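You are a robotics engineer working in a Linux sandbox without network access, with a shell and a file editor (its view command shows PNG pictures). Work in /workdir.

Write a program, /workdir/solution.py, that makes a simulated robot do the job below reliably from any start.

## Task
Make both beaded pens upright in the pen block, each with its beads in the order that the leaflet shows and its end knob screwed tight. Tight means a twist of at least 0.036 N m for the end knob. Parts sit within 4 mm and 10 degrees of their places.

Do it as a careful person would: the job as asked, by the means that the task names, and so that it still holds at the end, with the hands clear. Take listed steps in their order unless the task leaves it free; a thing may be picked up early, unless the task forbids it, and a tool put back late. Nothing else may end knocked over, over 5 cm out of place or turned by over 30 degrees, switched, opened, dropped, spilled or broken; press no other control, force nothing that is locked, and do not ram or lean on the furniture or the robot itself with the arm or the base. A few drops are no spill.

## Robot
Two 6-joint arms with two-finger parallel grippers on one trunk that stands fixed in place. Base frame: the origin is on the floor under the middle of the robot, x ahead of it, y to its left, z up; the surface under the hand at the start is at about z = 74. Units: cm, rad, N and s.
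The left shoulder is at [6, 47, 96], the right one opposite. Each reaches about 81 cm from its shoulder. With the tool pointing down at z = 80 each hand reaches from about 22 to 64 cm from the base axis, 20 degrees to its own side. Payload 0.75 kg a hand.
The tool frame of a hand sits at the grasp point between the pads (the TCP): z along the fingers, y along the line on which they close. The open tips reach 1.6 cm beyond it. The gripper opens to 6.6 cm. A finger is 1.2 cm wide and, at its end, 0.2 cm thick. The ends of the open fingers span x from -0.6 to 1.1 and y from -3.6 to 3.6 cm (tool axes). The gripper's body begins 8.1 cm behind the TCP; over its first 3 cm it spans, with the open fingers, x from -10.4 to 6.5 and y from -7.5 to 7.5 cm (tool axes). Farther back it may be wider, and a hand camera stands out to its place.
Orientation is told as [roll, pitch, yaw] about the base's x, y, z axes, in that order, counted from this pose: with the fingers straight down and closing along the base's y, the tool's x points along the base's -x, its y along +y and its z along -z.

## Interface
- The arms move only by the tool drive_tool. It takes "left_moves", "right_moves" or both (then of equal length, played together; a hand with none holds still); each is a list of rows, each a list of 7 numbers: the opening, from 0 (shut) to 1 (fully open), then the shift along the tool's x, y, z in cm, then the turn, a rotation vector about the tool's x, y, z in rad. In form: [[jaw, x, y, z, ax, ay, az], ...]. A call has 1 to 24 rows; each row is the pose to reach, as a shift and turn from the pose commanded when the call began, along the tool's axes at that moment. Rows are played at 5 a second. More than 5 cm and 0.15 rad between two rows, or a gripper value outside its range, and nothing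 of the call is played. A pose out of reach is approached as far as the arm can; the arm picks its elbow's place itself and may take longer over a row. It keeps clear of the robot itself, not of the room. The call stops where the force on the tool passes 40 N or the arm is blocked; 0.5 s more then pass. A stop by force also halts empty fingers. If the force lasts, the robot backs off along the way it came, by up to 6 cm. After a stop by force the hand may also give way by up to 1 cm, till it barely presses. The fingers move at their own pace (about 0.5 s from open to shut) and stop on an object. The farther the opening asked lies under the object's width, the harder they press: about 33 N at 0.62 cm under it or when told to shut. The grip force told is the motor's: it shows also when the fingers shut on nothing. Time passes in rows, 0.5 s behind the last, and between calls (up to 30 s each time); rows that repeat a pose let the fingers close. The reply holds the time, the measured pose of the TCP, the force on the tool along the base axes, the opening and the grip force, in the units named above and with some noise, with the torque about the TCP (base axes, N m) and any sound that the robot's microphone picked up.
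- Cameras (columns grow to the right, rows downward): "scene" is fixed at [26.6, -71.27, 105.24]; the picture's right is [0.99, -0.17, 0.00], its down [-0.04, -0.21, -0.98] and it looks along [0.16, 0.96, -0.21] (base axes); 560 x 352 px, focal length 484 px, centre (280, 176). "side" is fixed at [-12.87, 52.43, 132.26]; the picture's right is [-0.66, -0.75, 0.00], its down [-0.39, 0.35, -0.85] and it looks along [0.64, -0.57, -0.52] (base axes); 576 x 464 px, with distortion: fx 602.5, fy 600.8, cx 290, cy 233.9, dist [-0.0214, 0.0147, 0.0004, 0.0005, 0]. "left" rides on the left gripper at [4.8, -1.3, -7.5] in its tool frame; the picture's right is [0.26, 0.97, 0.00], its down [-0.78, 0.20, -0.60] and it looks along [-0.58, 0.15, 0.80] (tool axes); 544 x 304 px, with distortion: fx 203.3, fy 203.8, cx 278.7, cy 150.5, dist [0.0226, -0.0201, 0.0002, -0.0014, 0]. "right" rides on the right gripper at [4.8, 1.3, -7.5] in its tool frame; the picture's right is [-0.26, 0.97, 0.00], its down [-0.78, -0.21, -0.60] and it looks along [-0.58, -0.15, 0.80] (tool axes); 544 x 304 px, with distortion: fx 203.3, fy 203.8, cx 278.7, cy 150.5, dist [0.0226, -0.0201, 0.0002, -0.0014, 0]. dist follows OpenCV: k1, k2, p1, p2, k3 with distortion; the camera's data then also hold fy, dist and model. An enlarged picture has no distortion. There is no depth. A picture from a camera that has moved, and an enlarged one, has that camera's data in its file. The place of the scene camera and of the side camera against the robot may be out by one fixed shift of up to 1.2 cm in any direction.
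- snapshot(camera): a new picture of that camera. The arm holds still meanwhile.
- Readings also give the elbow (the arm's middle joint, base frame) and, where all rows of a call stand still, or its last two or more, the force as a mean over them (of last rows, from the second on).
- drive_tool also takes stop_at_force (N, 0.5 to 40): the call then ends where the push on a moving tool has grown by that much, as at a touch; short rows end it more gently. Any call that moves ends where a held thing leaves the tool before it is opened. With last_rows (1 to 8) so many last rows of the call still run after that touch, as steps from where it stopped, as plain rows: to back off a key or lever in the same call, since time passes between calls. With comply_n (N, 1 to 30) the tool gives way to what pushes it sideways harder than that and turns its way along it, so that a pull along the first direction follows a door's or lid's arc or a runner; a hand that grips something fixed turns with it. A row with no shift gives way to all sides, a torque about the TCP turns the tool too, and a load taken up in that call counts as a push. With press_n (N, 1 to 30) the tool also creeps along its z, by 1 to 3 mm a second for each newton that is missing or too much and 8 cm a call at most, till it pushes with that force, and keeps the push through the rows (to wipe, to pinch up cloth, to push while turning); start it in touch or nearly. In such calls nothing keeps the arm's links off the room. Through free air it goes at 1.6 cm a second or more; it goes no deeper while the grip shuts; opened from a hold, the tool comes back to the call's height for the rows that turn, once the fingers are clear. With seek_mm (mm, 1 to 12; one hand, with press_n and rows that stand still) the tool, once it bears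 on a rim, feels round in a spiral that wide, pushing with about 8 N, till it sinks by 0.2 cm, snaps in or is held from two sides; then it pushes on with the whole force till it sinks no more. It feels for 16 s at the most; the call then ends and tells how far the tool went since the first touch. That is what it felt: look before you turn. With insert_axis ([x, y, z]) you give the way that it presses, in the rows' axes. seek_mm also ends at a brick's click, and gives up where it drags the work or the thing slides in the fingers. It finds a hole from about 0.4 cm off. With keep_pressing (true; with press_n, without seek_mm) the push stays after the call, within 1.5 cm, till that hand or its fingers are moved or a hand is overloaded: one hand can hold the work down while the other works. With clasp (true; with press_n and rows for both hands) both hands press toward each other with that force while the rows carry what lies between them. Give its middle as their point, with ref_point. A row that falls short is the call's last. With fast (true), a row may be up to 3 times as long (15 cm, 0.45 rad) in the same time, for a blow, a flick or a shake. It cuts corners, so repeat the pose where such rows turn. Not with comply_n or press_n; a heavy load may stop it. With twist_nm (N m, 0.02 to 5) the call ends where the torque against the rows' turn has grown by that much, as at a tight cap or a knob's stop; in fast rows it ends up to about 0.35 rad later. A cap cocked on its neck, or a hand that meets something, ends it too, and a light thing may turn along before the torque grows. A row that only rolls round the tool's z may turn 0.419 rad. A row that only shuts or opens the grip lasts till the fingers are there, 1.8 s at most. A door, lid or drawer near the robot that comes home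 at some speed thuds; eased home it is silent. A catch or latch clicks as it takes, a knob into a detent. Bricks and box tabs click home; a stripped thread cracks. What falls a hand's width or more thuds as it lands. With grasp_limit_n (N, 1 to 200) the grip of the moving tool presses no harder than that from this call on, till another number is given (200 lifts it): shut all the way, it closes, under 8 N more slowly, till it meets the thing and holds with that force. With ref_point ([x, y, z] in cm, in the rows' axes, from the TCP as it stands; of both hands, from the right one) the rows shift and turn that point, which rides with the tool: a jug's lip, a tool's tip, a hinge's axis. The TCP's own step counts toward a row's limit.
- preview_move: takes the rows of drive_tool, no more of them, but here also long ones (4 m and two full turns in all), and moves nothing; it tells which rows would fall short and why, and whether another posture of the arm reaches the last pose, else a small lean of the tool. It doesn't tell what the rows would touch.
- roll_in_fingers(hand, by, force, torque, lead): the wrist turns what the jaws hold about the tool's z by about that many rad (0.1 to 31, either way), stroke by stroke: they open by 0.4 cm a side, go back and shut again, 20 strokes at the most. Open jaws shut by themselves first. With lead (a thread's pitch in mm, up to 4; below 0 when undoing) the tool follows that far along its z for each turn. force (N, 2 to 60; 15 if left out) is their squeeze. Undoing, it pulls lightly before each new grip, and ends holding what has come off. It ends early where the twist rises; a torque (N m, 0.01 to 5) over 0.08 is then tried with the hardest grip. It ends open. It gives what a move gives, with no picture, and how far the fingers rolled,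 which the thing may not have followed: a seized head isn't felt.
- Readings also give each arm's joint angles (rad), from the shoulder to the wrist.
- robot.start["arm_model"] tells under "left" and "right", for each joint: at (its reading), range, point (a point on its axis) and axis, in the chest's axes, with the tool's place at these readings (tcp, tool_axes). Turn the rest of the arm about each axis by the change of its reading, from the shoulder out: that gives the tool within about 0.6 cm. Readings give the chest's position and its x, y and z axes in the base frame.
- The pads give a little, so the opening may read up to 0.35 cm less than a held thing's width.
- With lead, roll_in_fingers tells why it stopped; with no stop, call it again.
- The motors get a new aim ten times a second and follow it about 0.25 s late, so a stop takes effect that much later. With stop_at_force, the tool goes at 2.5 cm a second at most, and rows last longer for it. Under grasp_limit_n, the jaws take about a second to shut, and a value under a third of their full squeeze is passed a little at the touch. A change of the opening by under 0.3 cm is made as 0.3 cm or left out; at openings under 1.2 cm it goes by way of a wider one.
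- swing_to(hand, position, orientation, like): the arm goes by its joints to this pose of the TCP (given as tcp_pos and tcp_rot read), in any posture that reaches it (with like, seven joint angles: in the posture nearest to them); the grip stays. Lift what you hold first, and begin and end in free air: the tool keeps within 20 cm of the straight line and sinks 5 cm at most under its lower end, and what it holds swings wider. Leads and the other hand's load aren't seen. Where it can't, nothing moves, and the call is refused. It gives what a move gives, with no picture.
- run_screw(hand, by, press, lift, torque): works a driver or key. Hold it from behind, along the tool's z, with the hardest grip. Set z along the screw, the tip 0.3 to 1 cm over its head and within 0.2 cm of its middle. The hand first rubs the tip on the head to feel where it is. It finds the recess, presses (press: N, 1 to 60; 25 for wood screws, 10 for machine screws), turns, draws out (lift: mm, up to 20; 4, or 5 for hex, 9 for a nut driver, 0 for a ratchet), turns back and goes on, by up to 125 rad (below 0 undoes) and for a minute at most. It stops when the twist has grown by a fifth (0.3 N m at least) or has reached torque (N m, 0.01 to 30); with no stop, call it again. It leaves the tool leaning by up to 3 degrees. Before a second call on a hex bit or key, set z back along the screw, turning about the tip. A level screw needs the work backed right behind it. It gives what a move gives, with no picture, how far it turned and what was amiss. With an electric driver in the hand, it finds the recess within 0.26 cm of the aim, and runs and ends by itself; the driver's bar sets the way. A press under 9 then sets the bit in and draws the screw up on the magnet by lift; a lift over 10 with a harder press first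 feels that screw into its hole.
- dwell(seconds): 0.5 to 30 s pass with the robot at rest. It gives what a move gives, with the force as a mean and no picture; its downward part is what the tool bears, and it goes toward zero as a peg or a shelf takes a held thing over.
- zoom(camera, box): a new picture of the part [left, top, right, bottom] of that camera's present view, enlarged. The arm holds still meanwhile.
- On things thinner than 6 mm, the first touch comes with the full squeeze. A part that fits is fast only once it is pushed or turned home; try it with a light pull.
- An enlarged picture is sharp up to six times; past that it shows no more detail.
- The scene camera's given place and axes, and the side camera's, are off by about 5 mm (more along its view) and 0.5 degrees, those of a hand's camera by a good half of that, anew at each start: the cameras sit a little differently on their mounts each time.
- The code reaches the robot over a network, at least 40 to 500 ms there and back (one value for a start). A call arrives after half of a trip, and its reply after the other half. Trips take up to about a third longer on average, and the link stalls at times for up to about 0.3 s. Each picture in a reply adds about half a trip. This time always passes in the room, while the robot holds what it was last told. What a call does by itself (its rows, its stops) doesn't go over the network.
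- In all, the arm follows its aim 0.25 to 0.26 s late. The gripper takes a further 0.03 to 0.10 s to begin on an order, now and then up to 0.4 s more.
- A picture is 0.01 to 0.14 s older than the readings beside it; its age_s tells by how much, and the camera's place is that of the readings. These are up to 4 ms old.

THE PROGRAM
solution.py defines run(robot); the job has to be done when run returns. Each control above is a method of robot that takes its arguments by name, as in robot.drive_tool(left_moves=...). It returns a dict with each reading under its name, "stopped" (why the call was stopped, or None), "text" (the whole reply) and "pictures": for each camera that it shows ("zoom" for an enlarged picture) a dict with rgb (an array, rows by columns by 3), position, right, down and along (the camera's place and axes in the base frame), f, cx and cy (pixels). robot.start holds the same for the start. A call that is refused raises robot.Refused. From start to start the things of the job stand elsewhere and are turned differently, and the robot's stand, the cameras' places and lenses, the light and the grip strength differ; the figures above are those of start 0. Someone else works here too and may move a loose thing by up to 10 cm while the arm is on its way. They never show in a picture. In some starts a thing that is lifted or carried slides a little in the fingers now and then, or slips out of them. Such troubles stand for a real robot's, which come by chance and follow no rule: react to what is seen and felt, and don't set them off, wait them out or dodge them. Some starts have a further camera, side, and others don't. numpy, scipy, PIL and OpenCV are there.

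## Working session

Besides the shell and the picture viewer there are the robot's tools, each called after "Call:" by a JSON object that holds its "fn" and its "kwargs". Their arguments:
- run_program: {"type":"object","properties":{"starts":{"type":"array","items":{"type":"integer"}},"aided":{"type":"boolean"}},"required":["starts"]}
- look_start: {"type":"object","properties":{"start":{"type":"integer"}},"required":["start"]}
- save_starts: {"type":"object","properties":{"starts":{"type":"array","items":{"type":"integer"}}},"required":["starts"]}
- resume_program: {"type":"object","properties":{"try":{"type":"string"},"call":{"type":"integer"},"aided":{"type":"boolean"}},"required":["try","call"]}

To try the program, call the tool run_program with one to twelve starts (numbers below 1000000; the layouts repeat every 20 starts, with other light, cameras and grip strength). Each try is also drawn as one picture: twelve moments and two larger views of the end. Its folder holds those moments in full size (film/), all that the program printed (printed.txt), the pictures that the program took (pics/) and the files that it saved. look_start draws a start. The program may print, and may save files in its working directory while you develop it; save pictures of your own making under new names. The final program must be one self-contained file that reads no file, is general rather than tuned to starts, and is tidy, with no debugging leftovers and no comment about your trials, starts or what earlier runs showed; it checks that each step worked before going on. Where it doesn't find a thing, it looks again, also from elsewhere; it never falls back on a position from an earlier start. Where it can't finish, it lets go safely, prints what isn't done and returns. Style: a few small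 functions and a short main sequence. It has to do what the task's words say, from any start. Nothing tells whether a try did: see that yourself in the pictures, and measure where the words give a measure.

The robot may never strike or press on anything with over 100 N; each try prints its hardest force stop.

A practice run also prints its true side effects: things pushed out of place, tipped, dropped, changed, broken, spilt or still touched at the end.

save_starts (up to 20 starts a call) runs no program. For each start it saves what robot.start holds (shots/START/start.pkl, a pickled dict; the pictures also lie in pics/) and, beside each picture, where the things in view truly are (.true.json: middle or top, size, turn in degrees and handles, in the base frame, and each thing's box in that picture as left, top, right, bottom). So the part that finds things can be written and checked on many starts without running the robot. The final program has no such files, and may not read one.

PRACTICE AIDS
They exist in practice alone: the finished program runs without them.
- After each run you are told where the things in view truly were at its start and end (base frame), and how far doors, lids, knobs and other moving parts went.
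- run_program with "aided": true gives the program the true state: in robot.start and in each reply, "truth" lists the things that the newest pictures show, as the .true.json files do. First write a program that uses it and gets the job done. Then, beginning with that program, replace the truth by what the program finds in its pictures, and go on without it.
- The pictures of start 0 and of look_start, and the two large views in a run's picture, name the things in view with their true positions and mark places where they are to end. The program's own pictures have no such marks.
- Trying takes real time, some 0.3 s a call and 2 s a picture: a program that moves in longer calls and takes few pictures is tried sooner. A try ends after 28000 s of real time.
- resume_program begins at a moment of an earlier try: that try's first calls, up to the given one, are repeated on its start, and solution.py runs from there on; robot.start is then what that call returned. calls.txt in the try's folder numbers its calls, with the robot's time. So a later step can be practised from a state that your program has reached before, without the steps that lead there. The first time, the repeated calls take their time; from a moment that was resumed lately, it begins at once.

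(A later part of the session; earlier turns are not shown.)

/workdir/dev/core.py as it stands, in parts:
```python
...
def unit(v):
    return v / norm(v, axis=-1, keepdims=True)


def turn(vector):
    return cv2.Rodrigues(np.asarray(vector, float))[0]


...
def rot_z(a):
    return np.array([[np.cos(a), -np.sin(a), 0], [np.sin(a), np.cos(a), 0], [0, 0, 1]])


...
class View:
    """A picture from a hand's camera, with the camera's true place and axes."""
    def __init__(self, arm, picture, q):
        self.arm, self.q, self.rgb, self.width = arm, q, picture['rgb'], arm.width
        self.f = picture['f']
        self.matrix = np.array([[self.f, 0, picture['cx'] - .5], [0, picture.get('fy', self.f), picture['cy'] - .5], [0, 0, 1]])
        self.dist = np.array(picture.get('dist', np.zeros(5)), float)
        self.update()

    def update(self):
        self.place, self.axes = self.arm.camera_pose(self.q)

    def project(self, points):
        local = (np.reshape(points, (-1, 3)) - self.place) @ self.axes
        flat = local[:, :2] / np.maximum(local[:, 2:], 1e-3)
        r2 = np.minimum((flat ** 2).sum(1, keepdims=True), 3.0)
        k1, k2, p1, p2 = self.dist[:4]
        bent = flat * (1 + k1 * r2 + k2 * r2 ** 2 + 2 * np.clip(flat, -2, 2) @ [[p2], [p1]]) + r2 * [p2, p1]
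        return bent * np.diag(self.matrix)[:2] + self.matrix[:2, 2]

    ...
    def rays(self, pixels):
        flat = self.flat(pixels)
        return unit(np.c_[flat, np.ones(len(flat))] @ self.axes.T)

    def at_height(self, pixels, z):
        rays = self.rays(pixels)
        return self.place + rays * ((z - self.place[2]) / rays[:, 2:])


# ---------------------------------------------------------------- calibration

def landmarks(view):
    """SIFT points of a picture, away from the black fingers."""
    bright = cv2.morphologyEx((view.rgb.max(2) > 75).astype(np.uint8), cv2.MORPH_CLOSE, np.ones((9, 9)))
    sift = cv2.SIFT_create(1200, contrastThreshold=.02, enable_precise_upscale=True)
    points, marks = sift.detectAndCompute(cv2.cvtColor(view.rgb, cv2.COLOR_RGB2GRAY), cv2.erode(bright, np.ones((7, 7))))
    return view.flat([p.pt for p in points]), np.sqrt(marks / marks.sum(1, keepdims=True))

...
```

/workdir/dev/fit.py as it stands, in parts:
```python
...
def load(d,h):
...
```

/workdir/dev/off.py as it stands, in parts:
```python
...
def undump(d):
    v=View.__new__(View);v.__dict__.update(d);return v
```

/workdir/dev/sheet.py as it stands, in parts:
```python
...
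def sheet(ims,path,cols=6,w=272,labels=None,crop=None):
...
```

```bash
cd /workdir && cat dev/x1.py dev/e4.py dev/off.py dev/sheet.py dev/mk.sh
```

```text
import pickle, time
np.set_printoptions(precision=2,suppress=True,linewidth=200)
# x, y (toward the arm's own side), z, heading (toward the other side), lean
LOOKOUTS = [(30, 16, 104, .0, .0), (30, 22, 98, -.7, .1), (40, 22, 104, -.3, -.15), (45, 20, 93, .3, .55), (42, 14, 104, 1.3, .0),
            (42, 6, 92, .9, .5), (36, 2, 100, .1, .25), (34, -4, 94, .7, .6), (28, 0, 104, .9, .1), (27, 6, 92, -.2, .3),
            (27, 14, 90, .8, .75), (24, 14, 102, .4, -.1)]
def park(arm):
    s=arm.signs[0]
    arm.follow([arm.joints_for(np.array([24,-s*36,104.]),attitude(0.3*s,0))])
def survey(arms):
    views=[]
    for a in arms: park(a)
    for a in arms:
        s=a.signs[0]
        for x,y,z,h,l in LOOKOUTS:
            q=a.joints_for(np.array([x,-s*y,z],float),attitude(s*h,l))
            if q is None: print('skip',x,y,z); continue
            a.follow([q],rest=1);views.append(a.look())
        park(a)
    pts,m=calibrate(arms,views);print(len(pts),len(m),np.median(m))
    return views
def dump(v): return dict(arm=v.arm.name,q=v.q,rgb=v.rgb,matrix=v.matrix,dist=v.dist,place=v.place,axes=v.axes,f=v.f,width=v.width)
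def run(robot):
    t0=time.time()
    arms=[Arm(robot,h) for h in('left','right')]
    views=survey(arms);print(time.time()-t0)
    T={}
    for c in('scene','side','left','right'):
        for t in robot.snapshot(camera=c)['truth']: T[tuple(t['centre'])]=t
    out=[]
    for a in arms:
        s=a.signs[0]
        for t in T.values():
            c=np.array(t['centre'])
            if (c[1]>0)!=(a.name=="left") or not any(w in t["name"] for w in(" bead","end knob","blank")): continue
            for dh,l,back in((0,.6,5),(.6,.35,9),(-.5,.7,8)):
                for dl in(0,.15,.3):
                    R=attitude(a.heading(c)+dh,l+dl);q=a.joints_for(c-R[:,2]*back+[0,0,3+3*('pen' in t['name'])],R)
                    if q is not None: break
                if q is None: continue
                a.follow([q],rest=1)
                if 'blank' in t['name']:
                    u=np.array([-np.sin(np.radians(t['yaw'])),np.cos(np.radians(t['yaw'])),0])
                    for k in(-7.5,7): out.append((t,dump(a.look(c+u*k,1.5))))
                    out.append((t,dump(a.look(c,9))))
                elif 'block' in t['name']:
                    u=np.array([np.cos(np.radians(t['yaw'])),np.sin(np.radians(t['yaw'])),0])
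                    out.append((t,dump(a.look(c+4*u+[0,0,1.9],1.5))));out.append((t,dump(a.look(c,8))))
                else: out.append((t,dump(a.look(c,1.5))))
        park(a)
    print(time.time()-t0)
    pickle.dump(dict(views=[dump(v) for v in views],close=out,errors=[a.errors for a in arms],truth=list(T.values()),start=robot.start),open('log.pkl','wb'))
import sys,pickle; sys.path.insert(0,'dev')
from core import *
from sheet import *
np.set_printoptions(precision=2,suppress=True,linewidth=200)
class Fake: pass
def undump(d):
    v=View.__new__(View);v.__dict__.update(d);return v
import numpy as np,cv2
from PIL import Image
def sheet(ims,path,cols=6,w=272,labels=None,crop=None):
    T=[]
    for i,im in enumerate(ims):
        if crop: 
            h,W=im.shape[:2];im=im[:,max(0,W//2-int(h*crop/2)):W//2+int(h*crop/2)]
        hh=int(w/(crop or 544/304));im=cv2.resize(np.ascontiguousarray(im),(w,hh),interpolation=cv2.INTER_AREA)
        if labels: cv2.putText(im,str(labels[i]),(2,12),cv2.FONT_HERSHEY_SIMPLEX,0.42,(0,0,0),3);cv2.putText(im,str(labels[i]),(2,12),cv2.FONT_HERSHEY_SIMPLEX,0.42,(255,255,0),1)
        T.append(im)
    while len(T)%cols: T.append(T[0]*0)
    Image.fromarray(np.vstack([np.hstack(T[i:i+cols]) for i in range(0,len(T),cols)])).save(path)
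#!/bin/bash
cat "$@" > /workdir/solution.py
```

```bash
cd /workdir && export OMP_NUM_THREADS=1 && cat > /tmp/a.py <<'E'
from dev.off import *
for s in (0,7):
    L=pickle.load(open(f'runs/009_start{s}/log.pkl','rb'))
    ims=[d['rgb'] for t,d in L['close']];lab=[t['name'][:18] for t,d in L['close']]
    sheet(ims,f'v/c{s}.png',cols=9,w=170,labels=lab,crop=1.0)
    print(len(ims))
for t in L['truth']: print(t)
E
PYTHONPATH=. python /tmp/a.py
```

```text
Traceback (most recent call last):
  File "/tmp/a.py", line 1, in <module>
    from dev.off import *
  File "/workdir/dev/off.py", line 2, in <module>
    from core import *
  File "/workdir/dev/core.py", line 4, in <module>
    import cv2
ModuleNotFoundError: No module named 'cv2'
```

View /workdir/v/c0.png

```text
The path /workdir/v/c0.png does not exist. Please provide a valid path.
```

View /workdir/start0/pics/000_side.png

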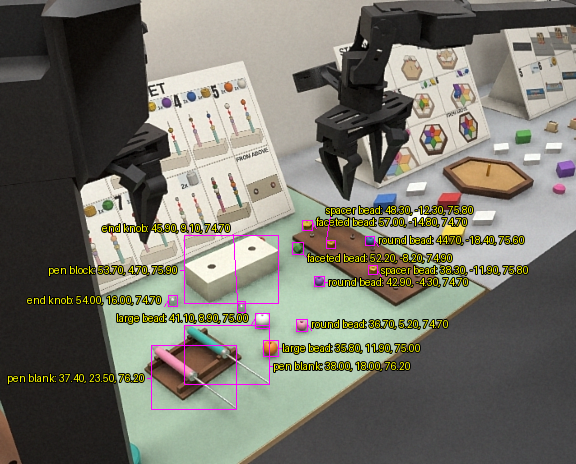

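```bash
cd /workdir && echo $PYTHONPATH && export OMP_NUM_THREADS=1 && PYTHONPATH=$PYTHONPATH:. python /tmp/a.py; cat > dev/py <<'E'
#!/bin/bash
cd /workdir; OMP_NUM_THREADS=1 PYTHONDONTWRITEBYTECODE=1 PYTHONPATH=$PYTHONPATH:/workdir:/workdir/dev exec python "$@"
E
chmod +x dev/py
```

```text
54
52
{'name': 'pen block', 'centre': [52.8, 2.7, 75.9], 'size': [14.0, 6.6, 3.8], 'yaw': 87.0, 'tilt': 0, 'foot_top_z': [74.0, 77.8]}
{'name': 'round bead', 'centre': [40.4, -21.9, 74.7], 'size': [1.7, 1.7, 1.4], 'yaw': 124.0, 'tilt': 0, 'foot_top_z': [74.0, 75.4]}
{'name': 'spacer bead', 'centre': [41.6, -10.3, 75.8], 'size': [1.5, 1.5, 1.0], 'yaw': -90.0, 'tilt': 0, 'foot_top_z': [75.3, 76.3]}
{'name': 'large bead', 'centre': [37.3, -1.0, 75.0], 'size': [2.2, 2.2, 1.9], 'yaw': 116.0, 'tilt': 0, 'foot_top_z': [74.0, 75.9]}
{'name': 'faceted bead', 'centre': [60.3, -7.7, 74.7], 'size': [1.7, 2.0, 1.5], 'yaw': -64.0, 'tilt': 0, 'foot_top_z': [74.0, 75.5]}
{'name': 'round bead', 'centre': [52.0, -15.9, 76.0], 'size': [1.7, 1.7, 1.4], 'yaw': -50.0, 'tilt': 0, 'foot_top_z': [75.4, 76.7]}
{'name': 'pen blank', 'centre': [50.6, 26.1, 76.2], 'size': [1.2, 1.2, 16.3], 'yaw': -86.0, 'tilt': 90, 'foot_top_z': [75.4, 77.0]}
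{'name': 'faceted bead', 'centre': [47.3, -9.2, 75.8], 'size': [1.7, 2.0, 1.5], 'yaw': 19.0, 'tilt': 47, 'foot_top_z': [74.3, 77.2]}
{'name': 'round bead', 'centre': [45.1, 11.6, 74.7], 'size': [1.7, 1.7, 1.4], 'yaw': -155.0, 'tilt': 0, 'foot_top_z': [74.0, 75.4]}
{'name': 'large bead', 'centre': [60.3, -21.2, 75.0], 'size': [2.2, 2.2, 1.9], 'yaw': -39.0, 'tilt': 0, 'foot_top_z': [74.0, 75.9]}
{'name': 'spacer bead', 'centre': [51.6, -10.3, 75.8], 'size': [1.5, 1.5, 1.0], 'yaw': -90.0, 'tilt': 0, 'foot_top_z': [75.3, 76.3]}
{'name': 'round bead', 'centre': [61.8, 3.6, 74.7], 'size': [1.7, 1.7, 1.4], 'yaw': -167.0, 'tilt': 0, 'foot_top_z': [74.0, 75.4]}
{'name': 'pen blank', 'centre': [51.1, 20.5, 76.2], 'size': [1.2, 1.2, 16.3], 'yaw': -86.0, 'tilt': 90, 'foot_top_z': [75.4, 77.0]}
{'name': 'end knob', 'centre': [29.1, 10.7, 74.7], 'size': [1.3, 1.3, 1.4], 'yaw': -19.0, 'tilt': 0, 'foot_top_z': [74.0, 75.4]}
{'name': 'end knob', 'centre': [41.5, 8.9, 74.7], 'size': [1.3, 1.3, 1.4], 'yaw': 138.0, 'tilt': 0, 'foot_top_z': [74.0, 75.4]}
{'name': 'spacer ring', 'centre': [32.4, 36.5, 75.0], 'size': [4.8, 4.8, 2.0], 'yaw': -90.0, 'tilt': 0, 'foot_top_z': [74.0, 76.0]}
```

View /workdir/v/c0.png

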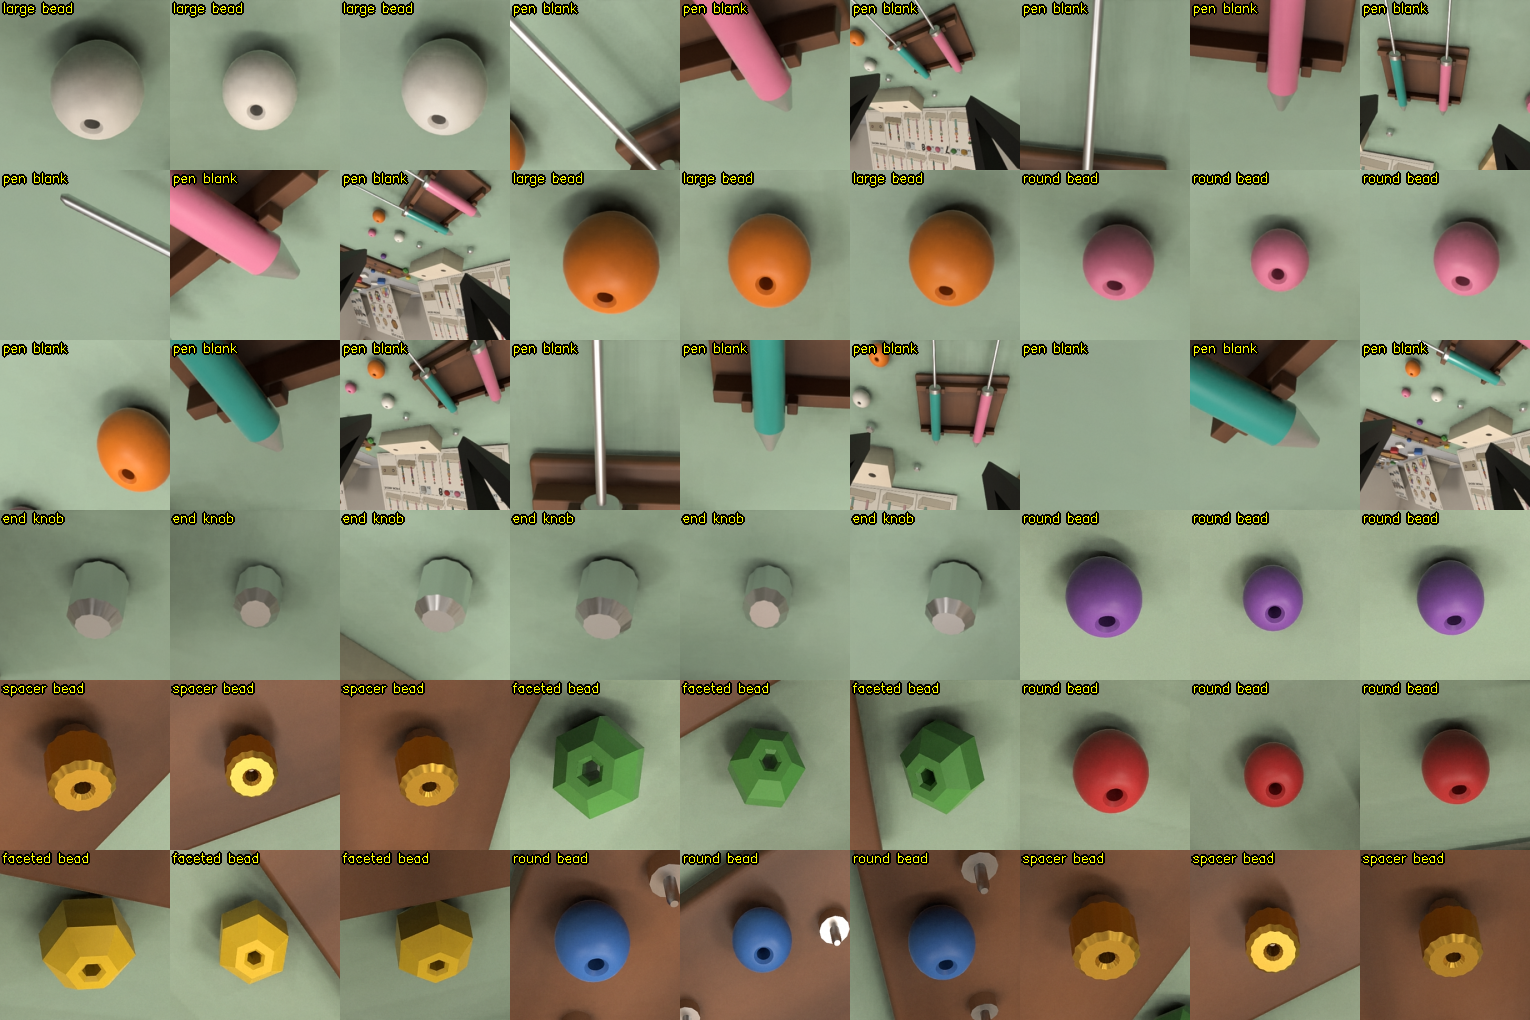

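```bash
cd /workdir && cat > /tmp/a.py <<'E'
from dev.off import *
import glob
for f in sorted(glob.glob('runs/00[89]_*/log.pkl')):
    L=pickle.load(open(f,'rb'));print(f)
    last=None
    for t,d in L['close']:
        if 'bead' not in t['name']: continue
        v=undump(d);c=np.array(t['centre'])
        p=v.project(c)[0];r=t['size'][0]/2*v.f/norm(c-v.place)*.75
        m=np.zeros(v.rgb.shape[:2],np.uint8);cv2.circle(m,tuple(p.astype(int)),int(r),1,-1)
        hsv=cv2.cvtColor(v.rgb.astype(np.float32)/255,cv2.COLOR_RGB2HSV)[m>0]
        if not len(hsv): continue
        hsv[:,0]=(hsv[:,0]+60)%360-60
        if t['centre']!=last:
            bg=np.median(cv2.cvtColor(v.rgb.astype(np.float32)/255,cv2.COLOR_RGB2HSV)[m==0],0)
            print(' ',d['arm'][0],t['name'][:6],t['tilt'],'H',np.percentile(hsv[:,0],[10,50,90]).round(),'S',np.percentile(hsv[:,1],[10,50,90]),'V',np.percentile(hsv[:,2],[10,50,90]),'bg',bg)
        last=t['centre']
E
dev/py /tmp/a.py
```

```text
runs/008_start14/log.pkl
  l large  0 H [23. 24. 84.] S [0.21 0.79 0.83] V [0.6  0.76 0.85] bg [88.24  0.21  0.6 ]
  r round  0 H [103. 276. 280.] S [0.17 0.42 0.47] V [0.21 0.35 0.49] bg [101.74   0.17   0.49]
  r spacer 0 H [27. 34. 41.] S [0.72 0.8  0.97] V [0.3  0.38 0.71] bg [24.91  0.48  0.4 ]
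  r large  66 H [39. 43. 47.] S [0.11 0.13 0.17] V [0.48 0.69 0.86] bg [54.    0.05  0.69]
  r facete 0 H [105. 108. 111.] S [0.46 0.53 0.56] V [0.21 0.42 0.53] bg [107.59   0.17   0.6 ]
  r round  0 H [ 1.  2. 23.] S [0.49 0.72 0.76] V [0.28 0.52 0.74] bg [24.32  0.48  0.4 ]
  r facete 0 H [46. 47. 51.] S [0.75 0.8  0.83] V [0.28 0.71 0.82] bg [103.85   0.17   0.64]
  r round  0 H [105. 211. 215.] S [0.17 0.57 0.63] V [0.22 0.37 0.52] bg [107.5    0.17   0.52]
  r spacer 0 H [25. 30. 41.] S [0.47 0.78 0.96] V [0.31 0.37 0.74] bg [25.12  0.48  0.45]
  r round  180 H [-15. -12.  11.] S [0.41 0.46 0.51] V [0.27 0.58 0.86] bg [24.21  0.48  0.44]
runs/008_start4/log.pkl
  r round  83 H [ 25.  94. 286.] S [0.2 0.4 0.5] V [0.18 0.37 0.57] bg [85.    0.39  0.47]
  r spacer 0 H [22. 38. 40.] S [0.52 0.76 0.81] V [0.39 0.52 0.71] bg [25.    0.52  0.47]
  r large  0 H [35. 39. 95.] S [0.12 0.15 0.17] V [0.73 0.89 1.  ] bg [94.84  0.17  0.73]
  r facete 0 H [ 93. 103. 106.] S [0.18 0.51 0.58] V [0.39 0.46 0.6 ] bg [92.73  0.21  0.46]
  r round  0 H [ 2. 92. 98.] S [0.17 0.19 0.73] V [0.55 0.6  0.62] bg [92.31  0.19  0.56]
  r facete 0 H [44. 46. 88.] S [0.19 0.79 0.84] V [0.7  0.9  0.98] bg [92.73  0.18  0.72]
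  r round  0 H [ 91. 213. 216.] S [0.17 0.51 0.63] V [0.56 0.69 0.71] bg [94.55  0.18  0.69]
  r large  66 H [23. 26. 94.] S [0.17 0.72 0.83] V [0.59 0.64 0.75] bg [91.03  0.19  0.55]
  r spacer 0 H [22. 25. 40.] S [0.54 0.57 0.79] V [0.46 0.48 0.69] bg [25.38  0.51  0.48]
  r round  0 H [-14. -11.  24.] S [0.38 0.46 0.5 ] V [0.47 0.55 1.  ] bg [23.85  0.5   0.53]
runs/009_start0/log.pkl
  l large  0 H [32. 37. 56.] S [0.12 0.14 0.16] V [0.38 0.64 0.84] bg [99.    0.16  0.6 ]
  l large  0 H [23. 25. 30.] S [0.66 0.79 0.83] V [0.36 0.61 0.85] bg [97.78  0.16  0.66]
  l round  0 H [-15. -13.  -8.] S [0.39 0.44 0.47] V [0.35 0.6  0.84] bg [99.23  0.16  0.64]
  r round  0 H [277. 280. 284.] S [0.39 0.46 0.49] V [0.3  0.49 0.68] bg [91.03  0.17  0.71]
  r spacer 0 H [29. 38. 39.] S [0.74 0.78 0.97] V [0.35 0.59 0.87] bg [22.86  0.49  0.49]
  r facete 133 H [103. 105. 107.] S [0.46 0.53 0.56] V [0.23 0.48 0.61] bg [90.91  0.18  0.64]
  r round  0 H [1. 2. 5.] S [0.65 0.71 0.74] V [0.38 0.58 0.78] bg [88.7   0.18  0.61]
  r facete 0 H [43. 44. 45.] S [0.77 0.81 0.89] V [0.28 0.71 0.82] bg [86.67  0.19  0.59]
  r round  0 H [215. 216. 218.] S [0.51 0.6  0.63] V [0.33 0.55 0.74] bg [22.89  0.49  0.47]
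  r spacer 0 H [28. 38. 40.] S [0.75 0.79 0.97] V [0.32 0.57 0.76] bg [23.08  0.5   0.46]
runs/009_start11/log.pkl
  l round  0 H [-11.  -8.  88.] S [0.18 0.41 0.46] V [0.62 0.72 0.93] bg [88.24  0.19  0.7 ]
  r round  0 H [255. 280. 282.] S [0.17 0.44 0.48] V [0.54 0.69 0.76] bg [105.     0.16   0.82]
  r spacer 0 H [25. 41. 42.] S [0.52 0.75 0.83] V [0.52 0.85 0.87] bg [25.95  0.49  0.59]
  r large  0 H [ 41.  46. 100.] S [0.09 0.15 0.17] V [0.63 0.79 0.93] bg [96.43  0.18  0.67]
  r facete 0 H [104. 106. 108.] S [0.51 0.54 0.57] V [0.48 0.59 0.69] bg [25.71  0.49  0.5 ]
  r round  0 H [  1.   2. 101.] S [0.17 0.67 0.72] V [0.7  0.89 0.97] bg [101.05   0.17   0.85]
  r facete 90 H [46. 48. 49.] S [0.27 0.78 0.82] V [0.73 0.85 0.88] bg [55.    0.17  0.72]
  r round  0 H [102. 213. 215.] S [0.17 0.56 0.62] V [0.52 0.68 0.76] bg [101.38   0.18   0.62]
  r large  0 H [ 26.  28. 101.] S [0.16 0.71 0.84] V [0.58 0.82 0.95] bg [91.43  0.19  0.64]
  r spacer 0 H [26. 41. 42.] S [0.53 0.76 0.85] V [0.5  0.84 0.86] bg [25.97  0.49  0.59]
runs/009_start7/log.pkl
  l round  0 H [214. 216. 217.] S [0.55 0.62 0.67] V [0.45 0.52 0.56] bg [122.86   0.15   0.53]
  l round  0 H [-17. -16.  91.] S [0.16 0.43 0.47] V [0.4  0.59 0.64] bg [113.33   0.16   0.45]
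  r round  0 H [107. 279. 281.] S [0.17 0.45 0.51] V [0.38 0.59 0.69] bg [104.     0.16   0.7 ]
  r spacer 0 H [29. 40. 41.] S [0.64 0.76 0.84] V [0.44 0.75 0.77] bg [25.26  0.49  0.45]
  r large  0 H [41. 47. 60.] S [0.04 0.12 0.15] V [0.67 0.91 1.  ] bg [105.88   0.16   0.81]
  r facete 0 H [105. 107. 109.] S [0.47 0.53 0.56] V [0.45 0.51 0.66] bg [105.52   0.17   0.64]
  r round  0 H [ 1.  2. 23.] S [0.53 0.69 0.73] V [0.53 0.71 0.88] bg [24.62  0.49  0.47]
  r facete 47 H [41. 46. 48.] S [0.69 0.8  0.83] V [0.44 0.71 0.87] bg [30.81  0.48  0.43]
  r large  0 H [24. 25. 28.] S [0.66 0.78 0.81] V [0.7  0.85 1.  ] bg [101.74   0.17   0.67]
  r spacer 0 H [29. 40. 41.] S [0.66 0.77 0.83] V [0.47 0.69 0.71] bg [25.38  0.49  0.42]
runs/009_start9/log.pkl
  r round  0 H [ 83. 291. 294.] S [0.21 0.4  0.43] V [0.35 0.53 0.69] bg [82.33  0.21  0.81]
  r spacer 0 H [30. 39. 41.] S [0.73 0.79 0.96] V [0.48 0.93 0.98] bg [24.11  0.54  0.61]
  r large  0 H [38. 42. 60.] S [0.06 0.18 0.21] V [0.75 0.98 1.  ] bg [83.08  0.2   0.81]
  r facete 0 H [ 99. 102. 103.] S [0.51 0.56 0.59] V [0.54 0.67 0.76] bg [71.25  0.25  0.63]
  r round  0 H [2. 3. 6.] S [0.65 0.73 0.76] V [0.53 0.75 0.93] bg [36.    0.23  0.6 ]
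  r facete 0 H [45. 48. 58.] S [0.62 0.8  0.83] V [0.96 1.   1.  ] bg [79.5   0.21  0.73]
  r round  0 H [210. 213. 216.] S [0.39 0.57 0.61] V [0.57 0.73 0.85] bg [81.    0.2   0.84]
  r large  0 H [23. 24. 26.] S [0.74 0.82 0.88] V [0.6  0.84 1.  ] bg [78.95  0.22  0.67]
  r spacer 0 H [29. 39. 40.] S [0.75 0.79 0.97] V [0.43 0.77 0.9 ] bg [24.27  0.54  0.6 ]
  r round  0 H [-14. -10.  -8.] S [0.29 0.43 0.48] V [0.74 1.   1.  ] bg [23.62  0.56  0.62]
```

```bash
cd /workdir && cat > /tmp/b.py <<'E'
from dev.off import *
ims=[];lab=[]
for s in (7,9,11):
    L=pickle.load(open(f'runs/009_start{s}/log.pkl','rb'))
    for t,d in L['close']:
        if 'blank' in t['name']: continue
        if t['tilt'] or 'knob' in t['name'] or ('large' in t['name']) or t['centre'][2]>75.3 and 'spacer' not in t['name']:
            ims.append(d['rgb']);lab.append(f"{s} {t['name'][:6]} {t['tilt']} z{t['centre'][2]}")
sheet(ims,f'v/c1.png',cols=9,w=170,labels=lab,crop=1.0)
E
dev/py /tmp/b.py
```

```text
(no output)
```

View /workdir/v/c1.png

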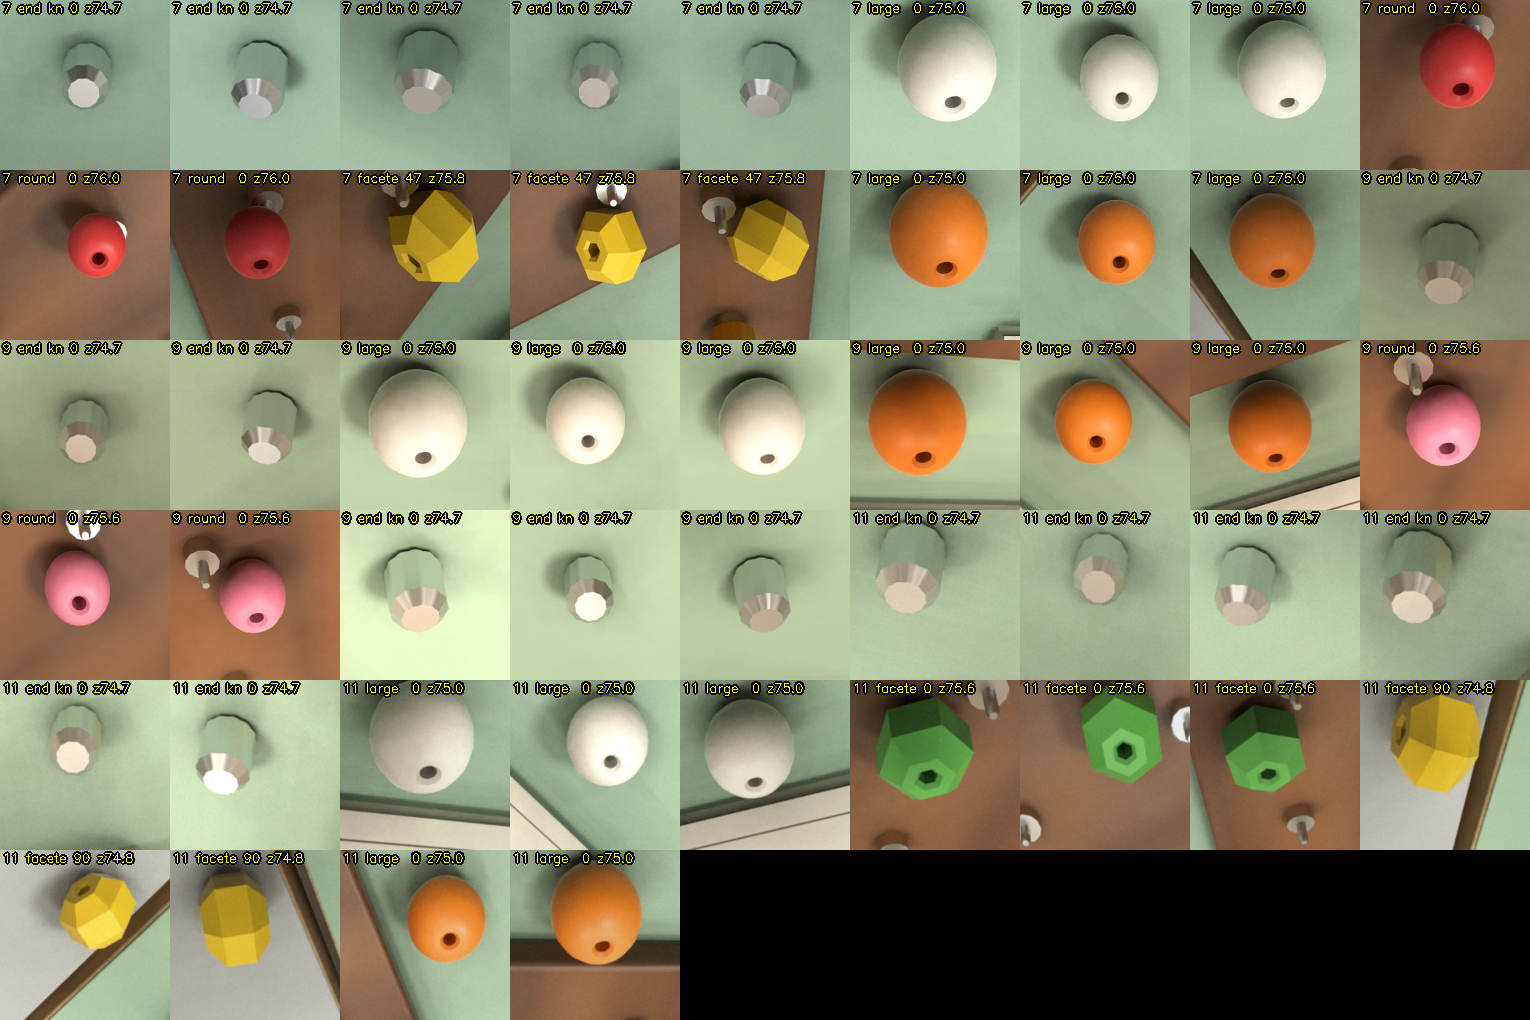

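```bash
cd /workdir && cat > dev/vis.py <<'E'


# ---------------------------------------------------------------- parts and how they look

# hue, its tolerance, least and most saturation
COLOURS = {'purple': (283, 25, .27, 1.1), 'white': (35, 28, .03, .3), 'green': (105, 20, .38, 1.1), 'red': (2, 9, .56, 1.1),
           'yellow': (48, 10, .55, 1.1), 'blue': (214, 16, .33, 1.1), 'orange': (26, 8, .63, 1.1), 'pink': (-14, 14, .22, .57),
           'gold': (39, 13, .63, 1.1), 'teal': (170, 20, .35, 1.1), 'chrome': (20, 42, -.1, .33)}


def likeness(rgb, colour):
    """How well each pixel has a colour, from 0 to 1."""
    hue, tolerance, least, most = COLOURS[colour]
    h, s, v = cv2.split(cv2.cvtColor(rgb.astype(np.float32) / 255, cv2.COLOR_RGB2HSV))
    inside = [(tolerance - np.abs((h - hue + 180) % 360 - 180)) / (.6 * tolerance), (s - least) / .08, (most - s) / .08, (v - .16) / .08]
    return np.clip(np.minimum.reduce(inside) + .5, 0, 1)


def lathe(profile, sides=24):
    """The corners of a body of revolution about z, from its (radius, height) pairs."""
    angles = np.arange(sides) * 2 * np.pi / sides
    return np.array([(r * np.cos(a), r * np.sin(a), z) for r, z in profile for a in angles], np.float32)


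def outlines(corners, count=56):
    """Points and outward normals spread along the convex hulls of many sets of pixels."""
    angles = np.arange(40, dtype=np.float32) * np.float32(np.pi / 20) + np.float32(.03)
    extreme = (np.stack([np.cos(angles), np.sin(angles)], 1) @ corners.transpose(0, 2, 1)).argmax(2)
    rows = np.arange(len(corners))[:, None]
    hull = corners[rows, extreme]
    sides = np.roll(hull, -1, 1) - hull
    lengths = np.sqrt((sides ** 2).sum(2)) + 1e-5
    ends = lengths.cumsum(1) / lengths.sum(1, keepdims=True)
    marks = (np.arange(count) + .5) / count
    side = np.searchsorted((ends + rows).ravel(), marks + rows) - 40 * rows
    along = sides[rows, side] / lengths[rows, side, None]
    back = (ends[rows, side] - marks) * lengths.sum(1, keepdims=True)
    return hull[rows, side] + sides[rows, side] - along * back[..., None], along[..., ::-1] * [1, -1]


def rate(views, part, centres, axes, blur):
    """How well a part's outlines, at each of many poses, lie on edges of the right colours."""
    total = np.zeros(len(centres))
    for view in views:
        for corners, colour, weight, face in part:
            middle = centres.mean(0) + axes[0] @ corners.mean(0)
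            step = max(blur * view.f / norm(middle - view.place), 1.3)
            pixels = view.project(centres[:, None] + corners @ axes.transpose(0, 2, 1))
            points, normals = outlines(pixels.reshape(len(centres), -1, 2).astype(np.float32))
            layers = view.layers(colour, step)
            inner, outer = (cv2.remap(layers, (points + side * step * normals).astype(np.float32), None, cv2.INTER_LINEAR,
                                      borderMode=cv2.BORDER_REPLICATE) for side in (-1, 1))
            change = inner - outer
            contrast = np.sqrt((change[..., :3] ** 2).sum(2))
            if colour == 'dark':
                score = np.tanh(-2 * change[..., :3].mean(2))
            else:
                score = (contrast / (contrast + .25) + change[..., 3]) / 2 * (np.minimum(inner, outer)[..., :3].max(2) > BLACK)
            facing = np.clip(4 * face * (axes[:, :, 2] * unit(view.place - centres)).sum(1) - .6, 0, 1) if face else 1
            total += weight * facing * score.mean(1)
    return total / len(views)


def fit(views, part, centre, axes, shift, swing):
    """Moves a part from a guess onto its outlines in the views; gives its centre, axes and score.

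    shift (cm) and swing (rad) tell how far off the guess may be, along and about its own axes.
    """
    random = np.random.default_rng(0)
    spread = np.r_[np.ones(3) * shift, np.ones(3) * swing]
    mean, root = np.zeros(6), np.eye(6)
    for blur in np.repeat(np.geomspace(max(np.max(shift) / 2, .04), .01, 6), 3):
        tries = mean + random.standard_normal((160, 6)) @ root
        centres = centre + (tries[:, :3] * spread[:3]) @ axes.T
        turned = axes @ Rotation.from_rotvec(tries[:, 3:] * spread[3:]).as_matrix()
        scores = rate(views, part, centres, turned, blur) - .004 * (tries ** 2).sum(1)
        best = tries[np.argsort(-scores)[:20]]
        root = np.linalg.cholesky(.75 * (best - mean).T @ (best - mean) / len(best) + .25 * root.T @ root).T
        mean = best.mean(0)
    centre, axes = centre + axes @ (mean[:3] * spread[:3]), axes @ turn(mean[3:] * spread[3:])
    return centre, axes, rate(views, part, centre[None], axes[None], .03)[0]


BLACK = np.log(45)
E
python - <<'E'
import re
s=open('/workdir/dev/core.py').read()
s=s.replace("""        self.dist = np.array(picture.get('dist', np.zeros(5)), float)
        self.update()
""","""        self.dist = np.array(picture.get('dist', np.zeros(5)), float)
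        self.cache = {}
        self.update()
""")
s=s.replace("""        return self.place + rays * ((z - self.place[2]) / rays[:, 2:])
""","""        return self.place + rays * ((z - self.place[2]) / rays[:, 2:])

    def layers(self, colour, step):
        \"\"\"Log brightness of red, green and blue, and likeness to a colour, blurred to suit a step.\"\"\"
        key = colour, round(2 * np.log2(step))
        if key not in self.cache:
            like = likeness(self.rgb, colour) if colour in COLOURS else np.zeros(self.rgb.shape[:2], np.float32)
            stack = np.dstack([np.log(self.rgb.astype(np.float32) + 10), like])
            self.cache[key] = cv2.GaussianBlur(stack, (0, 0), .55 * 2 ** (key[1] / 2))
        return self.cache[key]
""")
open('/workdir/dev/core.py','w').write(s)
E
cat > dev/off.py <<'E'
import sys,pickle,glob,time,os
for _f in os.environ.get('PARTS','core vis').split():
    if os.path.exists(f'/workdir/dev/{_f}.py'): exec(compile(open(f'/workdir/dev/{_f}.py').read(),_f,'exec'))
from sheet import *
np.set_printoptions(precision=2,suppress=True,linewidth=200)
class Fake: pass
def undump(d):
    v=View.__new__(View);v.__dict__.update(d);v.cache={};return v
def draw(v,part,c,R,im=None,col=(255,0,255)):
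    im=v.rgb.copy() if im is None else im
    for corners,colour,w,face in part:
        if face and face*R[:,2]@unit(v.place-c)<.15: continue
        p=v.project(c+corners@R.T).astype(np.float32)
        pts,_=outlines(p[None]);
        for x in pts[0]: cv2.circle(im,tuple(np.clip(x*16,-1e6,1e6).astype(int).tolist()),16,col,-1,cv2.LINE_AA,4)
    return im
def groups(f):
    L=pickle.load(open(f,'rb'));G={}
    for t,d in L['close']: G.setdefault(tuple(t['centre']),(t,[]))[1].append(undump(d))
    return list(G.values())
E
cat > /tmp/a.py <<'E'
from dev.off import *
def ball(r,h,rz=None):
    rz=rz or r
    a=np.linspace(-1,1,9)*np.arcsin(h/2/rz);return lathe(zip(r*np.cos(a),rz*np.sin(a)),20)
def bores(h,r=.19,sides=16): return [(lathe([(r,f*(h/2-.1))],sides),'dark',.5,f) for f in(1,-1)]
ims=[];lab=[]
for f in ['runs/009_start0/log.pkl','runs/009_start9/log.pkl']:
  for t,V in groups(f):
    c=np.array(t['centre'])
    if t['tilt'] or not(t['name'][:5] in('round','large')): continue
    p=V[0].project(c)[0].astype(int);patch=V[0].rgb[max(p[1]-30,0):p[1]+30,p[0]-30:p[0]+30]
    col=max(['purple','white','red','blue','orange','pink'],key=lambda k:likeness(patch,k).mean())
    r,h=t['size'][0]/2,t['size'][2]
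    part=[(ball(r,h),col,1,0)]+bores(h)
    t0=time.time();c2,R,s=fit(V,part,c,np.eye(3),.4,[.1,.1,0]);print(col,c2-c,R[:,2],round(s,2),round(time.time()-t0,2))
    for v in V: ims.append(draw(v,part,c2,R));lab.append(col)
sheet(ims[:24],'v/f.png',cols=6,w=256,labels=lab,crop=1.0)
E
dev/py /tmp/a.py
```

```text
white [ 0.13  0.07 -0.2 ] [ 0.12 -0.06  0.99] 0.68 0.72
orange [ 0.26  0.12 -0.16] [-0.06 -0.12  0.99] 0.52 0.67
pink [ 0.16  0.1  -0.16] [ 0.1  -0.11  0.99] 0.75 0.74
purple [ 0.21  0.02 -0.21] [0.09 0.11 0.99] 0.83 0.74
red [ 0.26  0.2  -0.25] [ 0.13 -0.02  0.99] 0.8 0.74
blue [ 0.28  0.06 -0.24] [0.1  0.08 0.99] 0.75 0.71
purple [ 0.13 -0.27 -0.28] [0.16 0.05 0.99] 0.72 0.6
white [ 0.2  -0.14 -0.28] [0.08 0.08 0.99] 0.68 0.63
red [ 0.18 -0.22 -0.3 ] [0.16 0.05 0.99] 0.82 0.59
blue [ 0.19 -0.11 -0.3 ] [0.13 0.04 0.99] 0.81 0.39
orange [ 0.23 -0.29 -0.34] [0.06 0.1  0.99] 0.73 0.59
pink [ 0.22 -0.11 -0.36] [0.13 0.   0.99] 0.64 0.61
```

View /workdir/v/f.png

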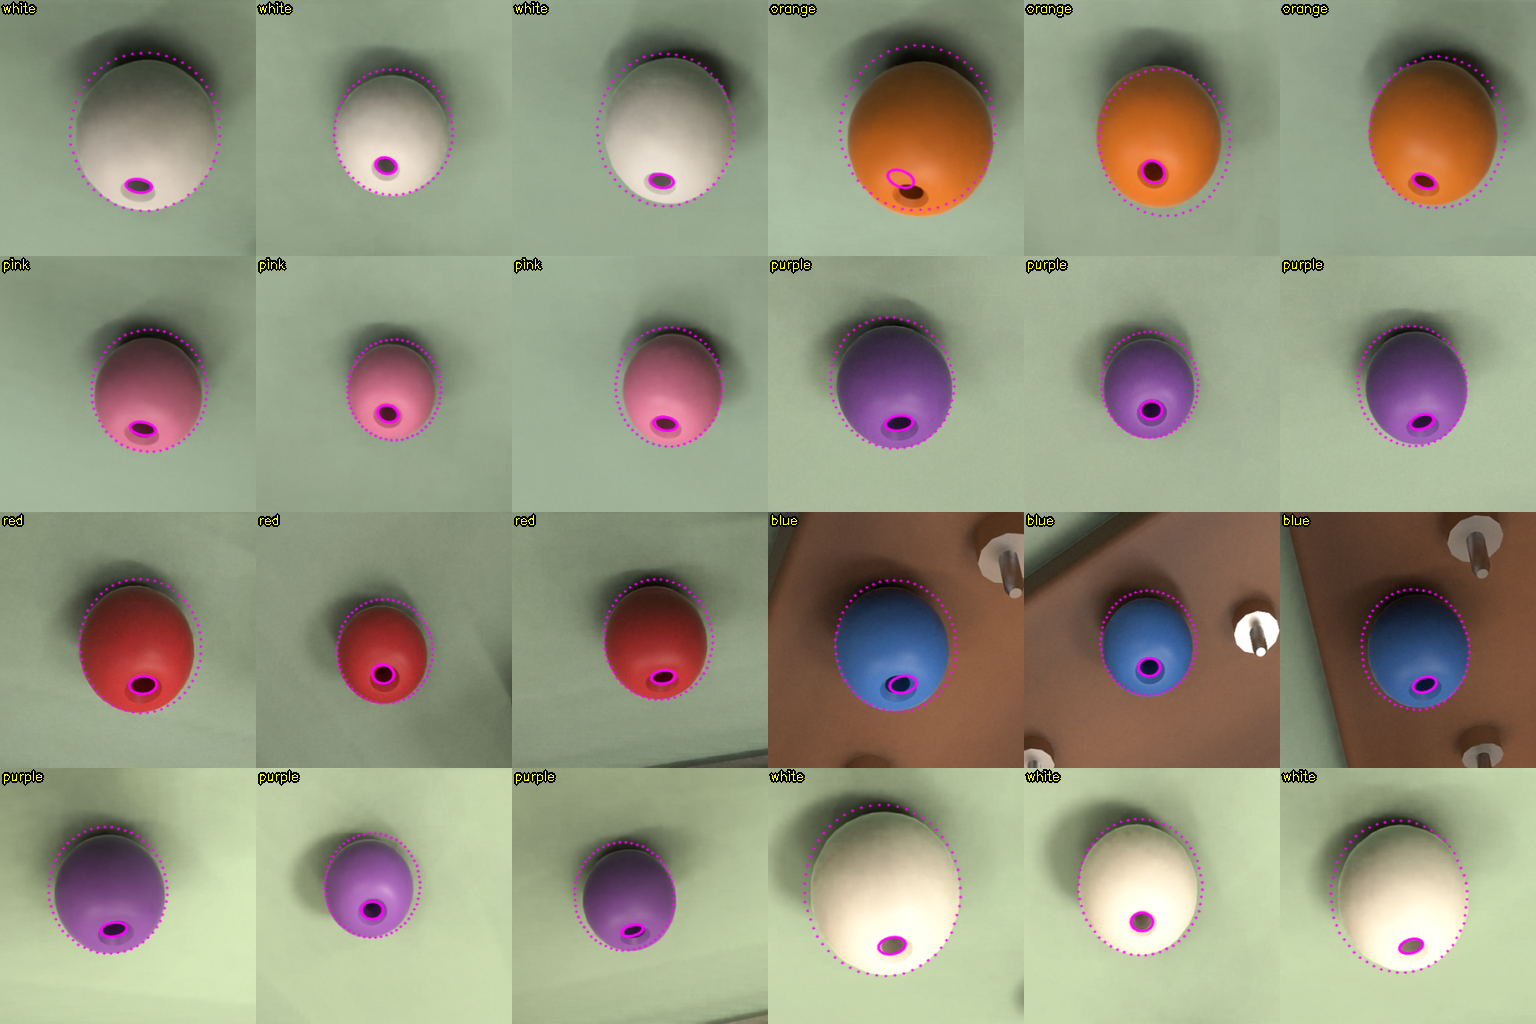

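```bash
cd /workdir && cat > dev/shape.py <<'E'
from dev.off import *
from scipy.optimize import minimize
def joint(V,make,c,p0,yaw=None,sp=.05):
    p0=np.array(p0,float)
    x=np.r_[c,0 if yaw is None else yaw,p0]
    def cost(x,b): return -rate(V,make(*x[4:]),x[None,:3],rot_z(x[3])[None],b)[0]
    for b,s in((.08,1),(.04,.6),(.02,.4),(.01,.2),(.01,.1)):
        sim=np.vstack([x,x+np.diag(np.r_[[.1]*3,.1,[sp]*len(p0)])*s])
        r=minimize(cost,x,args=(b,),method='Nelder-Mead',options=dict(initial_simplex=sim,maxfev=350,adaptive=True));x=r.x
    return x,-r.fun
def colour_of(V,c,names):
    v=V[0];p=v.project(c)[0].astype(int);patch=v.rgb[max(p[1]-30,0):p[1]+30,p[0]-30:p[0]+30]
    return max(names,key=lambda k:likeness(patch,k).mean())
E
cat > /tmp/a.py <<'E'
from dev.shape import *
def ball(r,h,rz):
    a=np.linspace(-1,1,11)*np.arcsin(min(h/2/rz,1));return lathe(zip(r*np.cos(a),rz*np.sin(a)),24)
ims=[];lab=[]
for f in ['runs/009_start0/log.pkl','runs/009_start9/log.pkl','runs/009_start7/log.pkl']:
  for t,V in groups(f):
    c=np.array(t['centre'])
    if t['tilt'] or not(t['name'][:5] in('round','large')): continue
    col=colour_of(V,c,['purple','white','red','blue','orange','pink'])
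    r,h=t['size'][0]/2,t['size'][2]
    def make(r,h,rz,br,bz): return [(ball(r,h,rz),col,1,0),(lathe([(br,bz)],16),'dark',.5,1)]
    c1,_,_=fit(V,make(r-.07,h,r-.07,.18,h/2-.1)[:1],c,np.eye(3),.4,0)
    x,s=joint(V,make,c1,[r-.07,h,r-.07,.18,h/2-.1]);print(col,x[:3]-c,x[4:].round(3).tolist(),round(s,2))
    for v in V: ims.append(draw(v,make(*x[4:]),x[:3],np.eye(3)));lab.append(col)
sheet(ims[:24],'v/f.png',cols=6,w=256,labels=lab,crop=.8)
E
dev/py /tmp/a.py
```

```text
white [ 0.22  0.04 -0.22] [1.043, 1.96, 1.051, 0.168, 0.877] 0.78
orange [ 0.2   0.02 -0.15] [1.017, 1.895, 0.968, 0.248, 0.91] 0.64
pink [ 0.22  0.03 -0.13] [0.784, 1.484, 0.73, 0.168, 0.553] 0.88
purple [ 0.26  0.09 -0.14] [0.775, 1.491, 0.72, 0.173, 0.537] 1.07
red [ 0.31  0.16 -0.16] [0.781, 1.456, 0.721, 0.174, 0.542] 0.94
blue [ 0.33  0.11 -0.19] [0.792, 1.437, 0.732, 0.175, 0.564] 0.83
purple [ 0.22 -0.23 -0.23] [0.763, 1.495, 0.738, 0.172, 0.546] 0.78
white [ 0.26 -0.07 -0.32] [1.054, 1.92, 1.054, 0.172, 0.886] 0.79
red [ 0.27 -0.19 -0.27] [0.786, 1.442, 0.723, 0.172, 0.566] 0.95
blue [ 0.28 -0.07 -0.31] [0.786, 1.437, 0.779, 0.171, 0.589] 0.97
orange [ 0.26 -0.21 -0.32] [1.034, 1.968, 0.993, 0.173, 0.856] 0.99
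pink [ 0.29 -0.11 -0.31] [0.796, 1.438, 0.741, 0.172, 0.566] 0.75
blue [-0.22  0.02 -0.24] [0.791, 1.427, 0.776, 0.172, 0.586] 1.17
pink [-0.25 -0.01 -0.29] [0.786, 1.41, 0.765, 0.171, 0.574] 0.98
purple [-0.29  0.05 -0.28] [0.778, 1.488, 0.726, 0.172, 0.55] 1.08
white [-0.27  0.02 -0.31] [1.035, 1.931, 1.069, 0.174, 0.886] 0.66
red [-0.32  0.06 -0.24] [0.795, 1.399, 0.78, 0.174, 0.587] 1.15
orange [-0.3   0.   -0.28] [1.022, 1.941, 0.98, 0.173, 0.841] 1.09
```

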